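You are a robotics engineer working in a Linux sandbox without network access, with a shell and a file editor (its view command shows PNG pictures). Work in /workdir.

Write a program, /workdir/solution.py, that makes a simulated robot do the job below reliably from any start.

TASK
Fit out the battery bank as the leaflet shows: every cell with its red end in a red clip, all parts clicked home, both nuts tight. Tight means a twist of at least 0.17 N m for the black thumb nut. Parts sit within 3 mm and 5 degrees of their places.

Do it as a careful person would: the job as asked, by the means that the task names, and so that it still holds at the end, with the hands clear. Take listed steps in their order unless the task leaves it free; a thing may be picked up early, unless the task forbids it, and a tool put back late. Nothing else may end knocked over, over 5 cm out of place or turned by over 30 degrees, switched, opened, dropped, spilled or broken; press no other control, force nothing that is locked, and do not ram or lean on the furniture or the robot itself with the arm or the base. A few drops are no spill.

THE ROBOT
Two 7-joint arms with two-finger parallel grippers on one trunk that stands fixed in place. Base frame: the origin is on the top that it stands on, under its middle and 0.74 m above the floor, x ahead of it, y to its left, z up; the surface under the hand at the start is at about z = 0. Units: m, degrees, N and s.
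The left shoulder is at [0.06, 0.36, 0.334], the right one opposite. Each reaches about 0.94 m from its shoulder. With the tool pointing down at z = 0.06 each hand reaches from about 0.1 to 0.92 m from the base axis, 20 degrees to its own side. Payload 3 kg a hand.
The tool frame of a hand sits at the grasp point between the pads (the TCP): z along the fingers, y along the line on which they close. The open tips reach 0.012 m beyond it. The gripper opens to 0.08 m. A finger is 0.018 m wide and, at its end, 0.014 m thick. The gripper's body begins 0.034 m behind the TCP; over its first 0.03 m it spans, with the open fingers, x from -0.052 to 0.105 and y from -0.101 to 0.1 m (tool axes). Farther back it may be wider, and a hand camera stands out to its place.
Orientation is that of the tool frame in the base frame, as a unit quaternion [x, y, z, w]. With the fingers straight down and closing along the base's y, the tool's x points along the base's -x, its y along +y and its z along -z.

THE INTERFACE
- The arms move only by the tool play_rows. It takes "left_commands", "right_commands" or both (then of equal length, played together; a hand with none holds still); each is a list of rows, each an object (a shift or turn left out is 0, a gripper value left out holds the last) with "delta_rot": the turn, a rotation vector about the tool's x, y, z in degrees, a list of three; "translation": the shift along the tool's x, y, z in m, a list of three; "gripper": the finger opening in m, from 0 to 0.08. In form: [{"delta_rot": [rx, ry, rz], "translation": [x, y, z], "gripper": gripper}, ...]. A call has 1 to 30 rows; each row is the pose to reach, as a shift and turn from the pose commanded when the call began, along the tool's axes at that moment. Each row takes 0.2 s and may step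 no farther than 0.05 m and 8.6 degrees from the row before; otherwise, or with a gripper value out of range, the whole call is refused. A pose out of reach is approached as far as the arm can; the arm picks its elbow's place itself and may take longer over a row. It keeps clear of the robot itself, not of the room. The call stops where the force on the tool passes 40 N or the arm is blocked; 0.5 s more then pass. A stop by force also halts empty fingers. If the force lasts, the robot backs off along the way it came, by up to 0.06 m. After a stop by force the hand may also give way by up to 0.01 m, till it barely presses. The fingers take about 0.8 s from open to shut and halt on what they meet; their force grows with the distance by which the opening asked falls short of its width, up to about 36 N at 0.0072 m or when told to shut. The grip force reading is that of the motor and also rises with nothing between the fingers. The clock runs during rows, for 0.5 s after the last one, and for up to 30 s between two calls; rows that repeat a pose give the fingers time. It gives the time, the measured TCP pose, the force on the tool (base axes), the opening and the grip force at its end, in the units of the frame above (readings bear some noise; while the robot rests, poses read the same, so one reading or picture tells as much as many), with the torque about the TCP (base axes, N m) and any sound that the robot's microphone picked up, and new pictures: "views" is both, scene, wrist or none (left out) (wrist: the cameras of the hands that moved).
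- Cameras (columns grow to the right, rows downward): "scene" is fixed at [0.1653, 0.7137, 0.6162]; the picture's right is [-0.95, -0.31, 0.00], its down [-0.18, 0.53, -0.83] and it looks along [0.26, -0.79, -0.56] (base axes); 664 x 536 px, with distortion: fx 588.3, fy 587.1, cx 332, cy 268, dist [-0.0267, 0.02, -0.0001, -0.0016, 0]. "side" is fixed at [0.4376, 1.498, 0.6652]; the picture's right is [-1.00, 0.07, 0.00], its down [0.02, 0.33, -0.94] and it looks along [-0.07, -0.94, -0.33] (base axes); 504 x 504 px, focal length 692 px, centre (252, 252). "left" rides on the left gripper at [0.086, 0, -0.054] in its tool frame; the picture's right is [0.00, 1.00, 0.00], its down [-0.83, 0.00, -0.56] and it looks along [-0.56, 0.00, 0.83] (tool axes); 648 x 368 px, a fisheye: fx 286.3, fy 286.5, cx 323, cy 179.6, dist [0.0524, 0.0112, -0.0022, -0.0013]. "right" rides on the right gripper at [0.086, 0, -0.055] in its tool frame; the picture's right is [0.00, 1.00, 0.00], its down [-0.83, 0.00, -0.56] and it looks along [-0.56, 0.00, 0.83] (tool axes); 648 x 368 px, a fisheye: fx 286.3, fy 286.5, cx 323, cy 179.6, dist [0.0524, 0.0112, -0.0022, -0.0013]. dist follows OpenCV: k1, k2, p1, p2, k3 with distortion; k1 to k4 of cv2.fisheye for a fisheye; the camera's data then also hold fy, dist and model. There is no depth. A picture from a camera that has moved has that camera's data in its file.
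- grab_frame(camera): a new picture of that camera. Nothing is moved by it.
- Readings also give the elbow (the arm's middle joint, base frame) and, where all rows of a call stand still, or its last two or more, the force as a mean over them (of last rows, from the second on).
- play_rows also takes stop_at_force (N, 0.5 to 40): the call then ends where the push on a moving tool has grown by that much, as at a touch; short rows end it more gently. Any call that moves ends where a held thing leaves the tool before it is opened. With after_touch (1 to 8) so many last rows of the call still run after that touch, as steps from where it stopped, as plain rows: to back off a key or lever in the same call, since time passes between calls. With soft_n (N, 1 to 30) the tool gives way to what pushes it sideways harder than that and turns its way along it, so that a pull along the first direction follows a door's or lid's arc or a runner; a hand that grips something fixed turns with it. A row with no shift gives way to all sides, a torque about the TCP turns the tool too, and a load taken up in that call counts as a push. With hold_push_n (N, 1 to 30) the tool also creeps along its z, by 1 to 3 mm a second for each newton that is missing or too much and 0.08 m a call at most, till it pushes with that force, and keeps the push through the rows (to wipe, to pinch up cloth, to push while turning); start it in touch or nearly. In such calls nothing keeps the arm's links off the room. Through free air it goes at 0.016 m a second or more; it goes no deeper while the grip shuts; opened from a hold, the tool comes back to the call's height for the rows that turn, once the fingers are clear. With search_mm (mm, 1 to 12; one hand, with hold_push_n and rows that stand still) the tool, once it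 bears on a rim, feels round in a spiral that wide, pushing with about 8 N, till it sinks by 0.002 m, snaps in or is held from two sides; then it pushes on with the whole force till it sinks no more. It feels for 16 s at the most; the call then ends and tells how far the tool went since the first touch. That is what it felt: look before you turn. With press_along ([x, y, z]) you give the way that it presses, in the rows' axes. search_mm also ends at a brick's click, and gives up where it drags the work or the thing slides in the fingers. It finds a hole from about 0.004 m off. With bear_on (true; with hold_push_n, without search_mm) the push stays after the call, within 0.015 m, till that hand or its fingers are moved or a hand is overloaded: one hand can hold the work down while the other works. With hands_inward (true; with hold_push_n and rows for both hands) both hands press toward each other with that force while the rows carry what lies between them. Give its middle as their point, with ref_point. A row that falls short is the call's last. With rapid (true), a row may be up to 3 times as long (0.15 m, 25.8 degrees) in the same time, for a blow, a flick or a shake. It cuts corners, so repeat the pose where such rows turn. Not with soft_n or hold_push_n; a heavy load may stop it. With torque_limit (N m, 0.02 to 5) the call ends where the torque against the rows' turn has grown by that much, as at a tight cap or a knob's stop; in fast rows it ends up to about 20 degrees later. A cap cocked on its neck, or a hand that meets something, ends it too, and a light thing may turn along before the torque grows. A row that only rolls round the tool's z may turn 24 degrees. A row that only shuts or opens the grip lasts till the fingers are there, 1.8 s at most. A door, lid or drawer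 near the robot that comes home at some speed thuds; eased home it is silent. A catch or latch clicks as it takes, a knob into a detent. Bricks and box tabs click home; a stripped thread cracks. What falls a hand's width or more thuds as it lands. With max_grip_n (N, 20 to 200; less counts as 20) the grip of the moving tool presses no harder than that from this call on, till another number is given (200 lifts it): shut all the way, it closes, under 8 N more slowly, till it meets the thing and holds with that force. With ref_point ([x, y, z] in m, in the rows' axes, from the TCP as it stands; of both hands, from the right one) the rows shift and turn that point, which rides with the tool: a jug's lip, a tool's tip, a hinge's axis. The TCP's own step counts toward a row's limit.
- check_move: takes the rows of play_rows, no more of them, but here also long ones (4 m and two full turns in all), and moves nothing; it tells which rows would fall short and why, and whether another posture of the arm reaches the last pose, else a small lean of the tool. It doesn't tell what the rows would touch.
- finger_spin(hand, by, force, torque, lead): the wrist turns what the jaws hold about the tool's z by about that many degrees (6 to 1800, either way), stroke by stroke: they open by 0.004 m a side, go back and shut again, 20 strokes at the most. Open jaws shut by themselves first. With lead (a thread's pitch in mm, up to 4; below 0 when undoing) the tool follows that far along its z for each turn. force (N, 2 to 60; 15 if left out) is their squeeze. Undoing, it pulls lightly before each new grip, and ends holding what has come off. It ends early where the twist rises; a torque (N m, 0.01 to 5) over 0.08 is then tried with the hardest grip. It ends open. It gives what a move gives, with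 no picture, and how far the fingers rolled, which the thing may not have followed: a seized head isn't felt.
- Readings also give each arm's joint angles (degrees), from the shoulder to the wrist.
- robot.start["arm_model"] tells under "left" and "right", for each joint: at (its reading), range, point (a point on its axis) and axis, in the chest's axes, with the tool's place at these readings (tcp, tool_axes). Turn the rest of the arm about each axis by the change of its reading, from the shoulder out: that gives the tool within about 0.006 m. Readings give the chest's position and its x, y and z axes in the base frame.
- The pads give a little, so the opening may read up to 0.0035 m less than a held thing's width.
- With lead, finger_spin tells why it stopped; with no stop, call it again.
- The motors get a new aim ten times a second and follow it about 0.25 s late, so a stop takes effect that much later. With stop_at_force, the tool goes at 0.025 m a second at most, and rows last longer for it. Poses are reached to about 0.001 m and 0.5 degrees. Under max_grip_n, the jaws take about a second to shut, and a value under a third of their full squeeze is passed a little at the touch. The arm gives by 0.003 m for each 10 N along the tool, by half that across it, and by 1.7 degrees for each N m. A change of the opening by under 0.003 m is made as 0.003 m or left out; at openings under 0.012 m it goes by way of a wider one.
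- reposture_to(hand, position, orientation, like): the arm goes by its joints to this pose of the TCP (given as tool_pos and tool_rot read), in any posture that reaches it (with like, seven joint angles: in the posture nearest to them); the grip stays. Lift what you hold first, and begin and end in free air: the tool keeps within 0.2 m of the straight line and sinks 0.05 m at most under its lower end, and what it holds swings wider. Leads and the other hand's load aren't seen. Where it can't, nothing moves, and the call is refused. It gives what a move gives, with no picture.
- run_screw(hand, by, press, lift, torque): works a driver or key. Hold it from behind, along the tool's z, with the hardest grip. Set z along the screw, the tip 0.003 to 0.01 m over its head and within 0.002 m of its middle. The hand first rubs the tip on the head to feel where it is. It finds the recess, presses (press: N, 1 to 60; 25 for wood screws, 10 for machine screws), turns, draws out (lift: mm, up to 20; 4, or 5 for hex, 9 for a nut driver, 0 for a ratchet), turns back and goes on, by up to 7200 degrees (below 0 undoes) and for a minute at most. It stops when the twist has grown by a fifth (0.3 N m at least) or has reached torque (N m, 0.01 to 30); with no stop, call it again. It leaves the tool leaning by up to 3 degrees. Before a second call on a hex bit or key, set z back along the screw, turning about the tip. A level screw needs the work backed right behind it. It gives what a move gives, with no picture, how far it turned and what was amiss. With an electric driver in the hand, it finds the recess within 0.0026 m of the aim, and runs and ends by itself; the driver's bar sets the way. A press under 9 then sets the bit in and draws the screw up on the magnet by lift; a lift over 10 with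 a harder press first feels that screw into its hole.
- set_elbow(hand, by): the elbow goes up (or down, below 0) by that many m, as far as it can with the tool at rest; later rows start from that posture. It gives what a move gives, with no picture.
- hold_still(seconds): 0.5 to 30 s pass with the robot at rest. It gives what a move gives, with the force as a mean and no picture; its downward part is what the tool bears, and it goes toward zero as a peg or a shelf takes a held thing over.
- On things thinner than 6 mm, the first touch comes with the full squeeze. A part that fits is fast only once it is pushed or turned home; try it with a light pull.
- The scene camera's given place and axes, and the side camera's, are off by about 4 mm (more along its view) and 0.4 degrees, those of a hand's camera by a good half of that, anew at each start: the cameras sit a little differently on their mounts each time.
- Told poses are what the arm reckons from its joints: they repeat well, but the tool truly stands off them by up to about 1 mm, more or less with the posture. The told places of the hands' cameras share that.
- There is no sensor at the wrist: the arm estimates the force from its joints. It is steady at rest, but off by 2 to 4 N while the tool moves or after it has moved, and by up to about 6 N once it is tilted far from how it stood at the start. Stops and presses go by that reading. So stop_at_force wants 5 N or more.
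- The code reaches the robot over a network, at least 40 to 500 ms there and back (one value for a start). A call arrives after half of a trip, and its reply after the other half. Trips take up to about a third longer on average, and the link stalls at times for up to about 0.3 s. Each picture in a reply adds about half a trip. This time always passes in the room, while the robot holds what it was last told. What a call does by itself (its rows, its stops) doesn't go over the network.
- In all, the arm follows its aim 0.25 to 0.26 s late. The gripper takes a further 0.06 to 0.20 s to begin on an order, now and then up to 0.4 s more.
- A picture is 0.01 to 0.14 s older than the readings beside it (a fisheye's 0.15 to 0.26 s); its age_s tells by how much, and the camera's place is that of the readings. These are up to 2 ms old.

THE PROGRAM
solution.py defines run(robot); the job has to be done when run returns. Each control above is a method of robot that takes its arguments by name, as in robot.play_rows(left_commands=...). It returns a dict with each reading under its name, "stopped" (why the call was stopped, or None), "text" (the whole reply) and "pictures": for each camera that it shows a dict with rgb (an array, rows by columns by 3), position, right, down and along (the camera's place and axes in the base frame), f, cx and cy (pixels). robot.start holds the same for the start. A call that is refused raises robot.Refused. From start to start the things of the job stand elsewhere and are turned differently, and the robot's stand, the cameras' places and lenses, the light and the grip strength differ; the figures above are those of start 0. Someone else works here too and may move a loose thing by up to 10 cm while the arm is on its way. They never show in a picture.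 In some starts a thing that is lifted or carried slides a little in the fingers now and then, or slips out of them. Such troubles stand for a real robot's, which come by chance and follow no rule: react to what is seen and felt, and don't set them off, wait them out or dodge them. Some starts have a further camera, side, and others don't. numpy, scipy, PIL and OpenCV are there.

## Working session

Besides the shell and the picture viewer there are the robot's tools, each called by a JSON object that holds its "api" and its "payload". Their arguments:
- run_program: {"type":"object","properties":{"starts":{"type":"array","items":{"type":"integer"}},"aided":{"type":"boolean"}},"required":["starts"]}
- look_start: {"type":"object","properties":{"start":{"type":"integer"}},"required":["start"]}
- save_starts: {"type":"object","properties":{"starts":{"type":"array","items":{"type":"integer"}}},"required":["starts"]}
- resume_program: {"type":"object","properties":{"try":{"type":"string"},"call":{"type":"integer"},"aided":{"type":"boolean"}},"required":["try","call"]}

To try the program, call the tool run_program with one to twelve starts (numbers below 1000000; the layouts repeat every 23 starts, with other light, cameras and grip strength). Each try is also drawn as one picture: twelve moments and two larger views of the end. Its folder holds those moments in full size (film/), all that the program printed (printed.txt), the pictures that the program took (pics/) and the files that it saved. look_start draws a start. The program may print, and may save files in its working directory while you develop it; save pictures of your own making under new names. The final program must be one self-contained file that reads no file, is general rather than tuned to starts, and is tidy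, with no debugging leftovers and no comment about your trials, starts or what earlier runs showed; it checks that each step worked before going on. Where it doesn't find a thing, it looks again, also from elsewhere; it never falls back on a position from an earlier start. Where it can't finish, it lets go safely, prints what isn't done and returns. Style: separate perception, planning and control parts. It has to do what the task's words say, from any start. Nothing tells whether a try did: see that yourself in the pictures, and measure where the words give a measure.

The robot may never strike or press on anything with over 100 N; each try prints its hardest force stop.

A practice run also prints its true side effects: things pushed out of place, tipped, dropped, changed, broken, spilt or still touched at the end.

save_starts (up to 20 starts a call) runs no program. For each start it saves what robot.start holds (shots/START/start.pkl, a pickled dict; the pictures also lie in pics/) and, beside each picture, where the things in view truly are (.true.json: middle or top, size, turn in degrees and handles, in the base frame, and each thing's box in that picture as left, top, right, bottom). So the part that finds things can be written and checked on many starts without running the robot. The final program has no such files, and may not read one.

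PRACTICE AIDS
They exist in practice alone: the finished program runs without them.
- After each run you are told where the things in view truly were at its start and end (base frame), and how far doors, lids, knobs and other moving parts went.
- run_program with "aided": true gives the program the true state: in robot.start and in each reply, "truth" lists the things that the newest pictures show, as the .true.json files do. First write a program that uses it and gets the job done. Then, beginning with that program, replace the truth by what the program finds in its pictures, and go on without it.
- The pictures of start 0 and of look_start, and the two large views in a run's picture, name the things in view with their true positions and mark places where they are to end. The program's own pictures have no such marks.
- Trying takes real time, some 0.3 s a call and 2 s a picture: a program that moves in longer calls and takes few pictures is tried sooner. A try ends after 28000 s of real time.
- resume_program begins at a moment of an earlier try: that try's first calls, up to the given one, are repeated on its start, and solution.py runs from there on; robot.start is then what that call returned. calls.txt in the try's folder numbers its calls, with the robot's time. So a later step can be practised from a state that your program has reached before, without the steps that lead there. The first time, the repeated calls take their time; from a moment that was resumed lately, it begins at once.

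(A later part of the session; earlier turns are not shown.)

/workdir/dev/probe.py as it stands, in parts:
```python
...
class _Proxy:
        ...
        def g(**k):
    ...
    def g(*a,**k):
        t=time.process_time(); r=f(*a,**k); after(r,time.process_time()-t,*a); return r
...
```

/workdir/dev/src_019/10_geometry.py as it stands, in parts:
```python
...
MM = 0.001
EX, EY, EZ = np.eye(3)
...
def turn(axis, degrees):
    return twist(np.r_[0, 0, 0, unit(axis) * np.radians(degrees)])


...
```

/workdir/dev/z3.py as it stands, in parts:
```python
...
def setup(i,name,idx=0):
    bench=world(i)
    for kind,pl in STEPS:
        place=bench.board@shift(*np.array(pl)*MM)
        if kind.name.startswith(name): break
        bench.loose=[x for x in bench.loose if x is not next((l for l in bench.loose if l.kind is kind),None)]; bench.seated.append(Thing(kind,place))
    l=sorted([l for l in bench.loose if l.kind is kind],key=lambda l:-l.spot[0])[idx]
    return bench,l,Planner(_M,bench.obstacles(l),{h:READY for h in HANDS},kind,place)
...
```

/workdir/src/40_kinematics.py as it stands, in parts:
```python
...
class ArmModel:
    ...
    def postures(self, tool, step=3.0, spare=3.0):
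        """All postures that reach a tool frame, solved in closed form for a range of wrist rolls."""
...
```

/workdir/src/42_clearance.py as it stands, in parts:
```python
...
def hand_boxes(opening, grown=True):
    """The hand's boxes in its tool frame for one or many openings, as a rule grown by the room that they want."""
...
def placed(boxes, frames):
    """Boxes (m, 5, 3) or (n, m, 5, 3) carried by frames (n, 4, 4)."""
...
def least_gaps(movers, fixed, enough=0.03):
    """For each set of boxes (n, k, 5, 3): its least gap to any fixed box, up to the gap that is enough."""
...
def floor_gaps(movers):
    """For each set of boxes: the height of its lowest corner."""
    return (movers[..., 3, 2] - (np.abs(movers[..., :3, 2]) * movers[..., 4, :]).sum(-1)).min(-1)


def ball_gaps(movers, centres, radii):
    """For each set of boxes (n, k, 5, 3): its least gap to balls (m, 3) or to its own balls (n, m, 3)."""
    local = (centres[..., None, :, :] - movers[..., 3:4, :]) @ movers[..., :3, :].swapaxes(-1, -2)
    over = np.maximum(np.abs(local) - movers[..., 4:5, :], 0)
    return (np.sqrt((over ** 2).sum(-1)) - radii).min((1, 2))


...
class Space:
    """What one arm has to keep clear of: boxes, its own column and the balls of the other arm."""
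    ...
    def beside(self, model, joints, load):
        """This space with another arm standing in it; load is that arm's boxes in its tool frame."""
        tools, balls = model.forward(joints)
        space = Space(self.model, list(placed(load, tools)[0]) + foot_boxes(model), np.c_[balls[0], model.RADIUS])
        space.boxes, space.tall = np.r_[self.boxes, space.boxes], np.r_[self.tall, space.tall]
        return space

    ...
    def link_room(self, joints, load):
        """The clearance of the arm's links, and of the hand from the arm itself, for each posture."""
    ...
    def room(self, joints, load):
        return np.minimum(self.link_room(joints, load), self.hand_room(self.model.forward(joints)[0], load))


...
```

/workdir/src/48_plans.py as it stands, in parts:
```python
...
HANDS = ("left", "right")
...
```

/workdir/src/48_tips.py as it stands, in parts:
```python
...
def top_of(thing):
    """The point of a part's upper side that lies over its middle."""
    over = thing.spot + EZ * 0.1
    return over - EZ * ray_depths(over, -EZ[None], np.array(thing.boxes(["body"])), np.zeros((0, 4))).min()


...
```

```bash
cd /workdir/dev; export OMP_NUM_THREADS=1 OPENBLAS_NUM_THREADS=1; cat > z4.py <<'E'
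from z3 import *
from z3 import _M
rnd=np.random.default_rng(0)
C=np.array([(7,3,47,63),(5,3,92,65),(8,3,117,62),(-5,0,150,62),(0,0,199,60),(-60,0,44,72),(-30,43,30,48),(-30,-43,30,48)])*MM; C[:,:2]+=_M['right'].shoulder[:2]
for a in sys.argv[1:]:
    i,n=a.split(':'); bench,l,P=setup(int(i),n); N=30000
    lean=rnd.uniform(0,62,N); R=np.array([(turn(EZ,y)@turn(EY,180)@turn(turn(EZ,t)[:3,0],le)) for y,t,le in zip(rnd.uniform(0,360,N),rnd.uniform(0,360,N),lean)])
    op=rnd.choice([0,0.08,0.04],N); off=np.c_[np.sign(R[:,2,0])*0.009,np.sign(R[:,2,1])*(0.014+op/2),np.full(N,-0.012)]
    R[:,:3,3]=top_of(l)+np.einsum('nij,nj->ni',R[:,:3,:3],off)
    mv=placed(hand_boxes(op),R); room=np.minimum(least_gaps(mv,P.boxes,0.004),floor_gaps(mv)); g=ball_gaps(placed(hand_boxes(op,False),R),C[:,:3],C[:,3])
    order=[k for k in np.argsort(-g) if room[k]>0.001]; print(a,'best gap %.0f'%(g[order[0]]*1000),end=' | ')
    for h in HANDS:
        sp=P.alone[h] if h=='right' else Space(_M[h],P.boxes).beside(_M['right'],np.array([0,-30,0,60,0,90,0.]),hand_boxes(0.08)); c=0
        for k in order[:1500]:
            q=sp.model.postures(R[k],2,4); q=q[q[:,3]>36]
            if len(q):
                r=sp.link_room(q,hand_boxes(0)[:1]*[[1],[1],[1],[1],[0]]+[[0]*3]*3*0 if False else hand_boxes(0)[1:2]*np.array([1,1,1,1,0.1])[:,None])
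                if r.max()>0:
                    print(h,'gap %.0f lean %.0f roll %.0f op %d stalk %s'%(g[k]*1000,lean[k],np.degrees(np.arcsin(R[k,2,1])),op[k]*1000,'up' if R[k,2,0]>0 else 'down'),q[r.argmax()].round().astype(int),end=' | '); break
        else: print(h,'none',end=' | ')
    print()
E
python z4.py 3:green 4:yellow 12:orange > /tmp/a.txt & python z4.py 16:orange 21:yellow 22:green; wait; cat /tmp/a.txt
```

```text
16:orange best gap 46 | left gap 20 lean 49 roll -21 op 80 stalk up [-127  -94 -117   42  -19   48   71] | right gap 46 lean 50 roll -1 op 80 stalk up [ 83  92 -57 160  74  95 -73] | 
21:yellow best gap 43 | left none | right gap 43 lean 42 roll 7 op 80 stalk up [ -7  14 -37 170  55  48 -19] | 
22:green best gap 28 | left gap 26 lean 58 roll 15 op 80 stalk up [ 25  72  63 113 139  -1 -25] | right gap 26 lean 58 roll -22 op 80 stalk up [-43 -26 135 164  19  59   5] | 
3:green best gap 32 | left gap 14 lean 49 roll -21 op 80 stalk up [-126  -94 -118   41  -18   47   71] | right gap 32 lean 50 roll 14 op 80 stalk up [-143  -62  112  165   82  103  -43] | 
4:yellow best gap 33 | left gap 29 lean 21 roll 10 op 80 stalk up [-137  -88 -107   56  -66   95   61] | right gap 33 lean 8 roll 8 op 80 stalk up [  -2   12  -16  169 -159    6  -59] | 
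12:orange best gap 33 | left none | right gap 30 lean 51 roll -16 op 80 stalk up [-69  13  10 169 -47  51  25] | 
```

```bash
cd /workdir && wc -l src/*.py dev/*.py dev/*.sh
```

```text
    63 src/10_geometry.py
   147 src/20_shapes.py
   108 src/22_parts.py
   147 src/30_camera.py
    70 src/31_colour.py
   148 src/32_fit.py
   152 src/34_board.py
   212 src/36_poses.py
   212 src/38_bench.py
   125 src/40_kinematics.py
   155 src/42_clearance.py
    90 src/44_routes.py
    66 src/46_grasps.py
   260 src/48_plans.py
   103 src/48_tips.py
    53 src/49_viewpoints.py
   100 src/50_control.py
    73 src/52_crew.py
   121 src/54_finding.py
   135 src/56_handling.py
   139 src/58_fitting.py
    20 src/60_job.py
     9 dev/b1.py
    17 dev/b2.py
    47 dev/ba.py
     9 dev/c1.py
     8 dev/c2.py
    19 dev/c3.py
    14 dev/c4.py
    25 dev/cam0.py
    50 dev/dims.py
    34 dev/e1.py
    37 dev/e2.py
    10 dev/e3.py
    25 dev/e4.py
     6 dev/ed.py
     9 dev/f1.py
    24 dev/f2.py
    21 dev/f3.py
    25 dev/f4.py
    43 dev/feas.py
     9 dev/g1.py
    23 dev/g2.py
     8 dev/head.py
    17 dev/k2.py
    21 dev/k3.py
    36 dev/kin.py
    14 dev/l1.py
    45 dev/ld.py
    36 dev/lib0.py
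    14 dev/m2.py
    17 dev/m3.py
    12 dev/m4.py
    19 dev/m5.py
     9 dev/m6.py
    23 dev/meas.py
    16 dev/mont.py
     8 dev/nb.py
     7 dev/off.py
    17 dev/p1.py
    18 dev/p2.py
    14 dev/p3.py
     9 dev/p4.py
    12 dev/p5.py
    14 dev/p6.py
     7 dev/p7.py
     4 dev/pk.py
   101 dev/probe.py
    27 dev/pv.py
    38 dev/r1.py
    12 dev/r2.py
    33 dev/r3.py
    16 dev/r4.py
    35 dev/r5.py
    33 dev/r6.py
    19 dev/rv.py
    19 dev/s1.py
    12 dev/s2.py
     8 dev/t1.py
    15 dev/truth.py
     4 dev/v1.py
    10 dev/v2.py
     8 dev/v3.py
    11 dev/v4.py
     9 dev/v5.py
    23 dev/v6.py
    12 dev/v7.py
    13 dev/vis.py
    11 dev/w1.py
    22 dev/w2.py
    33 dev/x.py
    12 dev/y1.py
    15 dev/y2.py
    20 dev/y3.py
    18 dev/y4.py
    35 dev/y5.py
    12 dev/y6.py
    18 dev/z1.py
    18 dev/z2.py
    22 dev/z3.py
    21 dev/z4.py
     3 dev/lg.sh
     1 dev/pall.sh
     3 dev/pb.sh
     1 dev/sall.sh
     2 dev/xb.sh
  4285 total
```

```bash
cd /workdir && cat src/10_geometry.py src/22_parts.py src/40_kinematics.py
```

```text
# ======================================================================================
# Geometry
# ======================================================================================

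MM = 0.001
EX, EY, EZ = np.eye(3)


def unit(v):
    v = np.asarray(v, float)
    return v / (np.linalg.norm(v, axis=-1, keepdims=True) + 1e-12)


def frame(position=(0, 0, 0), rotation=None):
    """A rigid transform as a 4 x 4 matrix."""
    T = np.eye(4)
    T[:3, 3] = position
    if rotation is not None:
        T[:3, :3] = rotation
    return T


def shift(x=0.0, y=0.0, z=0.0):
    return frame((x, y, z))


def turn(axis, degrees):
    return twist(np.r_[0, 0, 0, unit(axis) * np.radians(degrees)])


def twist(v):
    """The transform of a shift v[:3] and a rotation vector v[3:]."""
    return frame(v[:3], cv2.Rodrigues(np.asarray(v[3:6], float))[0])


def untwist(T):
    return np.r_[T[:3, 3], Rotation.from_matrix(T[:3, :3]).as_rotvec()]


def inv(T):
    return frame(-T[:3, 3] @ T[:3, :3], T[:3, :3].T)


def apply(T, points):
    return np.asarray(points, float) @ T[:3, :3].T + T[:3, 3]


def moved(T, offset):
    """T shifted along the axes of the frame that it is given in."""
    return frame(T[:3, 3] + offset, T[:3, :3])


def aimed(position, z, y):
    """The frame with the z axis given and its y axis as near to y as can be."""
    z = unit(z)
    x = unit(np.cross(y, z))
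    return frame(position, np.c_[x, np.cross(z, x), z])


def gap(A, B):
    """The distance (m) and the angle (degrees) between two frames."""
    d = untwist(inv(A) @ B)
    return np.linalg.norm(d[:3]), np.degrees(np.linalg.norm(d[3:]))
# ======================================================================================
# The things of the job (mm). A part's frame is upright when the part is in its place; the
# board's frame lies on the bench under the middle of the six cells, with the fuses toward -x.
# ======================================================================================

class Kind:
    """A kind of part: its shape, its colour and the turns that leave it the same.

    Each pinch is a closing axis with the middle and size of the box whose two faces the pads may touch;
    a makeshift pinch serves only to pick the part up from a tight place.
    The sketch is a few plain solids about the part's middle that stand for it in a first search.
    """

    def __init__(self, name, solids, colour, pinches=None, twins=(np.eye(4),), sketch=None, makeshift=()):
        self.name, self.colour, self.twins, self.makeshift = name, colour, np.array(twins), makeshift
        self.shape = Shape(solids)
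        bodies = [s for s in solids if s.tag == "body"]
        self.pinches = pinches or [(axis, s.middle / MM, s.size / MM) for s in bodies for axis in (0, 1)]
        self.middle = (np.min([s.low for s in bodies], 0) + np.max([s.high for s in bodies], 0)) / 2
        self.sketch = sketch or [block((0, 0, 0), bodies[0].size / MM)]
        self.size = np.ptp(np.concatenate([s.corners for s in self.sketch]), axis=0)
        self.radius = np.linalg.norm(self.shape.corners - self.middle, axis=1).max()
        self.pinned = any(s.tag == "pin" for s in solids)
        self.colours = {colour} | {s.colour for s in solids if s.tag == "body" and s.colour}


def turns_about(axis, count):
    return [turn(axis, 360 * k / count) for k in range(count)]


def pins(*rows):
    return [block((x, y, -5), (a, b, 10), "pin", colour="metal") for x, y, a, b in rows]


def prints(height, *rows, colour="other"):
    return [block((x, y, height), (a, b, 0.1), "print", colour=colour) for x, y, a, b in rows]


def socket(size, *holes):
    return Shape([block((0, 0, -6), (*size, 12), "socket"), *prints(0, *holes)], spacing=1)


def fuse(colour):
    return Kind(colour + " fuse", [block((0, 0, 11), (29, 9, 22), rounding=0.5),
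                                   *pins((-8.5, 0, 8.3, 1.5), (8.5, 0, 8.3, 1.5))],
                colour, twins=turns_about(EZ, 2), makeshift=[(2, (0, 0, 6), (14, 1.5, 32))])


def relay(colour):
    return Kind(colour + " relay", [block((0, 0, 13), (28, 28, 26), rounding=0.5),
                                    *pins((4, -8, 6.4, 1.4), (4, 8, 6.4, 1.4), (-8, 0, 1.4, 6.4)),
                                    *prints(26, (-8.5, 0, 5.3, 23))],
                colour)


CELL = Kind("cell", [rod((0, 7.75, 0), 21.2, 54, 1, rounding=0.9), rod((0, -27, 0), 21.2, 15.5, 1, rounding=0.9, colour="red")],
            "teal", [(0, (0, 0, 0), (21.2, 66, 2)), (1, (0, 0, 0), (13, 69.5, 13))], turns_about(EY, 24),
            [rod((0, 7.75, 0), 21.2, 54, 1, sides=8), rod((0, -27, 0), 21.2, 15.5, 1, sides=8, colour="red")])
COVER = Kind("cover", [block((0, 0, 12.5), (12.6, 59.5, 19), rounding=1.8), block((0, 0, 1.5), (104, 212, 3), "clear")],
             "orange", [(0, (0, 0, 12.5), (12.6, 18, 19)), (1, (0, 0, 12.5), (12.6, 59.5, 19))], turns_about(EZ, 2))
NUT = Kind("nut", [rod((0, 0, 10.2), 23.6, 10.4), rod((0, 0, 2.5), 11, 5, tag="hub"),
                   rod((0, 0, 15.4), 9.9, 0.1, tag="print", colour="other")],
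           "black", [(0, (0, 0, 10.2), (23.6, 2, 10.4)), (2, (0, 0, 7.7), (11, 11, 15.4))], turns_about(EZ, 12),
           [rod((0, 0, 0), 23.6, 10.4, sides=8)])
METER = Kind("volt meter", [block((0, 0, 9), (26, 48, 18), rounding=0.8), *pins((4, -11, 4, 12), (-4, 11, 4, 4)),
                            *prints(18, (2.9, 0, 14.2, 40.4), colour="white")], "white")
CHARGER = Kind("charging module", [block((0, 0, 10), (26, 40, 20), rounding=0.8), *pins((4, 9, 4, 12), (-4, -9, 4, 4)),
                                   *prints(20, (3.9, -9.3, 7.8, 14.8), (3.9, 9.3, 7.8, 14.8))], "green")
LINK = Kind("isolator link", [block((0, 0, 6), (30, 16, 12), rounding=1), block((0, 0, 21), (26, 12, 18), rounding=3),
                              *pins((-8, 0, 4, 4), (8, 0, 4, 4))],
            "red", twins=turns_about(EZ, 2), sketch=[block((0, 0, 0), (28, 14, 29.5))],
            makeshift=[(2, (0, 0, 10), (14, 4, 40))])

SOCKET_TOP = 26.5
FUSE_SOCKET = socket((37.5, 18), (-8.5, 0, 11.5, 5.2), (8.5, 0, 11.5, 5.2))
RELAY_SOCKET = socket((34, 34), (4, -8, 10, 5), (4, 8, 10, 5), (-8, 0, 5, 10))
# Plug-in parts in the leaflet's order, each with its socket's middle and shape.
SOCKETS = {relay("black"): ((32, -137.8), RELAY_SOCKET), relay("purple"): ((32, -186.6), RELAY_SOCKET),
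           METER: ((-26, -162), socket((30, 54), (4, -11, 7.5, 16), (-4, 11, 7.7, 7.7))),
           CHARGER: ((-86, -162), socket((30, 46), (4, 9, 7.5, 15.5), (-4, -9, 7.5, 7.5))),
           fuse("yellow"): ((-86, 80), FUSE_SOCKET), fuse("green"): ((-86, 50), FUSE_SOCKET),
           fuse("orange"): ((-86, 20), FUSE_SOCKET), fuse("blue"): ((-86, -10), FUSE_SOCKET),
           LINK: ((-86, -64), socket((37.5, 24), (-8, 0, 7.5, 7.5), (8, 0, 7.5, 7.5)))}
CELL_PLACES = [(x, y) for y in (-40, 40) for x in (0, -36, 36)]
STUDS = [(0, -94), (0, 94)]
# All steps in the leaflet's order: kind and place.
STEPS = ([(CELL, (x, y, 29)) for x, y in CELL_PLACES] + [(COVER, (0, 0, 48))]
         + [(NUT, (x, y, 51)) for x, y in STUDS] + [(kind, (x, y, SOCKET_TOP)) for kind, ((x, y), _) in SOCKETS.items()])

BOARD_TOP = 15.0
BOARD = Shape([block((-30, -53.5, BOARD_TOP / 2), (188, 330, BOARD_TOP), "plate")]
              + [block((x, y, SOCKET_TOP - 6), shape.solids[0].size / MM, "socket") for (x, y), shape in SOCKETS.values()]
              + [block((0, y + side * 24.5, 25), (101, 6, 19), "clip") for y in (-40, 40) for side in (-1, 1)]
              + [block((0, y + side * 37.5, 28), (82, 4, 24), "clip") for y in (-40, 40) for side in (-1, 1)]
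              + [rod((x, y, 32), 13, 32, tag="post", sides=12) for x, y in STUDS]
              + [rod((x, y, 57), 6, 18, tag="post", sides=12) for x, y in STUDS], spacing=4)
# The white marks between the clips: x, y, and whether the mark is a plus.
MARKS = [(x, y, plus) for x in (-36, 0, 36) for y, plus in ((51, False), (29, True), (-29, False), (-51, True))]

# The fittings beside the board, and the zones round it that the arms stay out of.
FITTINGS = Shape([block((14.5, 192.5, 3.5), (241, 95, 7), "rack"), block((17.5, -318.5, 8.5), (255, 133, 17), "stand")]
                 + [block((14.5, 193 + side * 24, 13), (225, 6, 12), "pegs") for side in (-1, 1)], spacing=4)
WORK_AREA = ((-370, 390), (-582, 295))
TALLEST_PART = 36
KEEP_OUT = [((402, 900), (-900, 1500), (0, 1500)), ((-700, 900), (-900, -590), (0, 1500)),
            ((-130, 410), (300, 1500), (0, 110)), ((230, 410), (355, 1500), (0, 310)), ((-900, -375), (-600, 1500), (-20, 1))]
# The leaflet's frame lies at the middle of its foot, with x toward its back.
LEAFLET_WIDTH, LEAFLET_HEIGHT, LEAFLET_LEAN = 425, 308, 20
# ======================================================================================
# Planning: the arm and its clearance
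# ======================================================================================

def spin(axis, angles):
    """Rotation matrices about the x (0) or z (2) axis for an array of angles in degrees."""
    a = np.radians(angles)
    i, j = (axis + 1) % 3, (axis + 2) % 3
    R = np.zeros(np.shape(a) + (3, 3))
    R[..., axis, axis] = 1
    R[..., i, i] = R[..., j, j] = np.cos(a)
    R[..., j, i] = np.sin(a)
    R[..., i, j] = -R[..., j, i]
    return R


# The posture in which an idle arm waits.
READY = np.array([0.0, -45, 0, 135, 0, 90, 0])


class ArmModel:
    """Kinematics and bulk of one arm. The left arm is the mirror image of the right one."""

    # Per joint: offset, twist and rise (modified Denavit-Hartenberg), sign and zero of the reading.
    JOINTS = ((0, 0, 0, 1, 0), (0, -90, 0, 1, 0), (0, 90, 0.316, 1, 0), (0.0825, 90, 0, -1, 0),
              (-0.0825, -90, 0.384, 1, 0), (0, 90, 0, -1, 180), (0.088, 90, 0, 1, 45))
    TOOL = shift(z=0.207) @ turn(EZ, 135)
    # The sixth joint's reading at which the hand's flange comes too near the forearm.
    WRIST_FOLD = -13
    # Balls that enclose the links: link, x, y, z, radius (mm). Link 0 is the foot.
    BALLS = np.array([
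        (0, 3, 0, -287, 69), (0, 3, 0, -245, 69), (0, 4, 0, -217, 67), (0, -70, 0, -290, 72),
        (1, 0, 0, -180, 62), (1, 0, 0, -135, 62), (1, 0, -22, -95, 60), (1, 0, -50, -50, 58),
        (1, 0, -72, 0, 59), (1, 0, -25, 0, 60),
        (2, 0, 0, 25, 60), (2, 0, 0, 72, 59), (2, 0, -50, 50, 58), (2, 0, -95, 22, 60),
        (2, 0, -135, 0, 60), (2, 0, -178, 0, 60),
        (3, 0, 0, -100, 60), (3, 10, 10, -58, 60), (3, 48, 38, -25, 58), (3, 82, 58, 0, 57),
        (3, 82, 20, 0, 58),
        (4, 0, 0, 20, 58), (4, 0, 0, 58, 57), (4, -35, 25, 38, 58), (4, -72, 58, 10, 60),
        (4, -82, 100, 0, 60),
        (5, 0, 0, -240, 58), (5, 0, 12, -200, 58), (5, 0, 50, -160, 44), (5, 0, 75, -122, 36),
        (5, 0, 87, -85, 34), (5, 0, 88, -48, 40), (5, 0, 82, 0, 50), (5, 0, 40, 0, 52),
        (6, 0, 0, 0, 52), (6, 45, 10, 5, 52), (6, 88, 42, 0, 50), (6, 88, 0, 0, 50),
        (6, 88, -35, 0, 48),
        (7, 0, 0, 75, 48), (7, 45, 45, 85, 34)], float)
    LINK = BALLS[:, 0].astype(int)
    RADIUS = BALLS[:, 4] * MM

    def __init__(self, start, hand):
        model = start["arm_model"][hand]
        self.limits = np.array(model["range"], float)
        self.limits[5, 0] = max(self.limits[5, 0], self.WRIST_FOLD)
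        self.shoulder = np.array(start["chest position"]) + model["point"][0]
        self.mirror = np.array([1.0, -1.0 if hand == "left" else 1.0, 1.0])

    def forward(self, joints):
        """Tool frames (n, 4, 4) and ball centres (n, m, 3) for rows of joint angles."""
        joints = np.atleast_2d(joints)
        R = np.tile(np.eye(3), (len(joints), 1, 1))
        p = np.zeros((len(joints), 3))
        links = [(R, p)]
        for i, (offset, lean, rise, sign, zero) in enumerate(self.JOINTS):
            R = R @ spin(0, lean)
            p = p + R @ np.array([offset, 0, rise])
            R = R @ spin(2, sign * joints[:, i] + zero)
            links.append((R, p))
        balls = np.stack([links[k][1] + links[k][0] @ (ball[1:4] * MM)
                          for k, ball in zip(self.LINK, self.BALLS)], 1)
        tools = np.tile(np.eye(4), (len(joints), 1, 1))
        tools[:, :3, :3] = R @ self.TOOL[:3, :3] * np.outer(self.mirror, self.mirror)
        tools[:, :3, 3] = (p + R @ self.TOOL[:3, 3]) * self.mirror + self.shoulder
        return tools, balls * self.mirror + self.shoulder

    def tool(self, joints):
        return self.forward(joints)[0][0]

    def spare(self, joints):
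        """Degrees left to the nearest joint limit."""
        return np.minimum(joints - self.limits[:, 0], self.limits[:, 1] - joints).min(-1)

    def postures(self, tool, step=3.0, spare=3.0):
        """All postures that reach a tool frame, solved in closed form for a range of wrist rolls."""
        mirrored = frame((tool[:3, 3] - self.shoulder) * self.mirror,
                         tool[:3, :3] * np.outer(self.mirror, self.mirror)) @ inv(self.TOOL)
        q7 = np.arange(self.limits[6, 0] + spare, self.limits[6, 1] - spare, step)
        R = mirrored[:3, :3] @ spin(2, -(q7 + 45))
        wrist = mirrored[:3, 3] - self.JOINTS[6][0] * R[:, :, 0]
        R6 = R @ spin(0, -90)
        upper, lower = complex(-0.0825, -0.316), complex(-0.0825, 0.384)
        cosine = (abs(upper) ** 2 + abs(lower) ** 2 - (wrist ** 2).sum(1)) / (2 * abs(upper * lower))
        q4 = np.degrees(np.angle(lower / upper) % (2 * np.pi) - np.arccos(np.clip(cosine, -1, 1)))
        back = upper * np.exp(1j * np.radians(q4)) - lower
        seen = -np.einsum("nij,ni->nj", R6, wrist)
        sine = seen[:, 2] / (back.real + 1e-12)
        good = np.tile((abs(cosine) < 1) & (abs(sine) < 1), 2)
        q5 = np.degrees(np.arcsin(np.clip(sine, -1, 1)))
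        q5 = np.r_[q5, 180 - q5][good]
        q4, q7, back, seen, R6 = (np.concatenate([v, v])[good] for v in (q4, q7, back, seen, R6))
        t6 = np.degrees(np.arctan2(back.imag, back.real * np.cos(np.radians(q5)))
                        - np.arctan2(seen[:, 1], seen[:, 0]))
        R3 = R6 @ spin(2, -t6) @ spin(0, -90) @ spin(2, -q5) @ spin(0, 90) @ spin(2, q4) @ spin(0, -90)
        q1 = np.degrees(np.arctan2(R3[:, 1, 2], R3[:, 0, 2]))
        q2 = np.degrees(np.arccos(np.clip(R3[:, 2, 2], -1, 1)))
        q3 = np.degrees(np.arctan2(R3[:, 2, 1], -R3[:, 2, 0]))
        joints = np.r_[np.c_[q1, q2, q3, q4, q5, 180 - t6, q7],
                       np.c_[q1 + 180, -q2, q3 + 180, q4, q5, 180 - t6, q7]]
        joints = (joints - self.limits[:, 0]) % 360 + self.limits[:, 0]
        return joints[self.spare(joints) >= spare]

    def follow(self, joints, tools):
        """The joints along a row of tool frames, moving as little as can be; None if they run out."""
        path = []
        for tool in tools:
            for _ in range(6):
                frames = self.forward(joints + np.r_[np.zeros((1, 7)), np.eye(7) * 0.01])[0]
                error = untwist(inv(frames[0]) @ tool)
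                if np.abs(error).max() < 3e-4:
                    break
                steps = inv(frames[0]) @ frames[1:]
                jacobian = np.c_[steps[:, :3, 3], steps[:, 2, 1], steps[:, 0, 2], steps[:, 1, 0]].T / 0.01
                joints = joints + np.clip(np.linalg.lstsq(jacobian, error, rcond=None)[0], -15, 15)
            else:
                return None
            path.append(joints)
        return np.array(path) if self.spare(np.array(path)).min() > 1.0 else None
```

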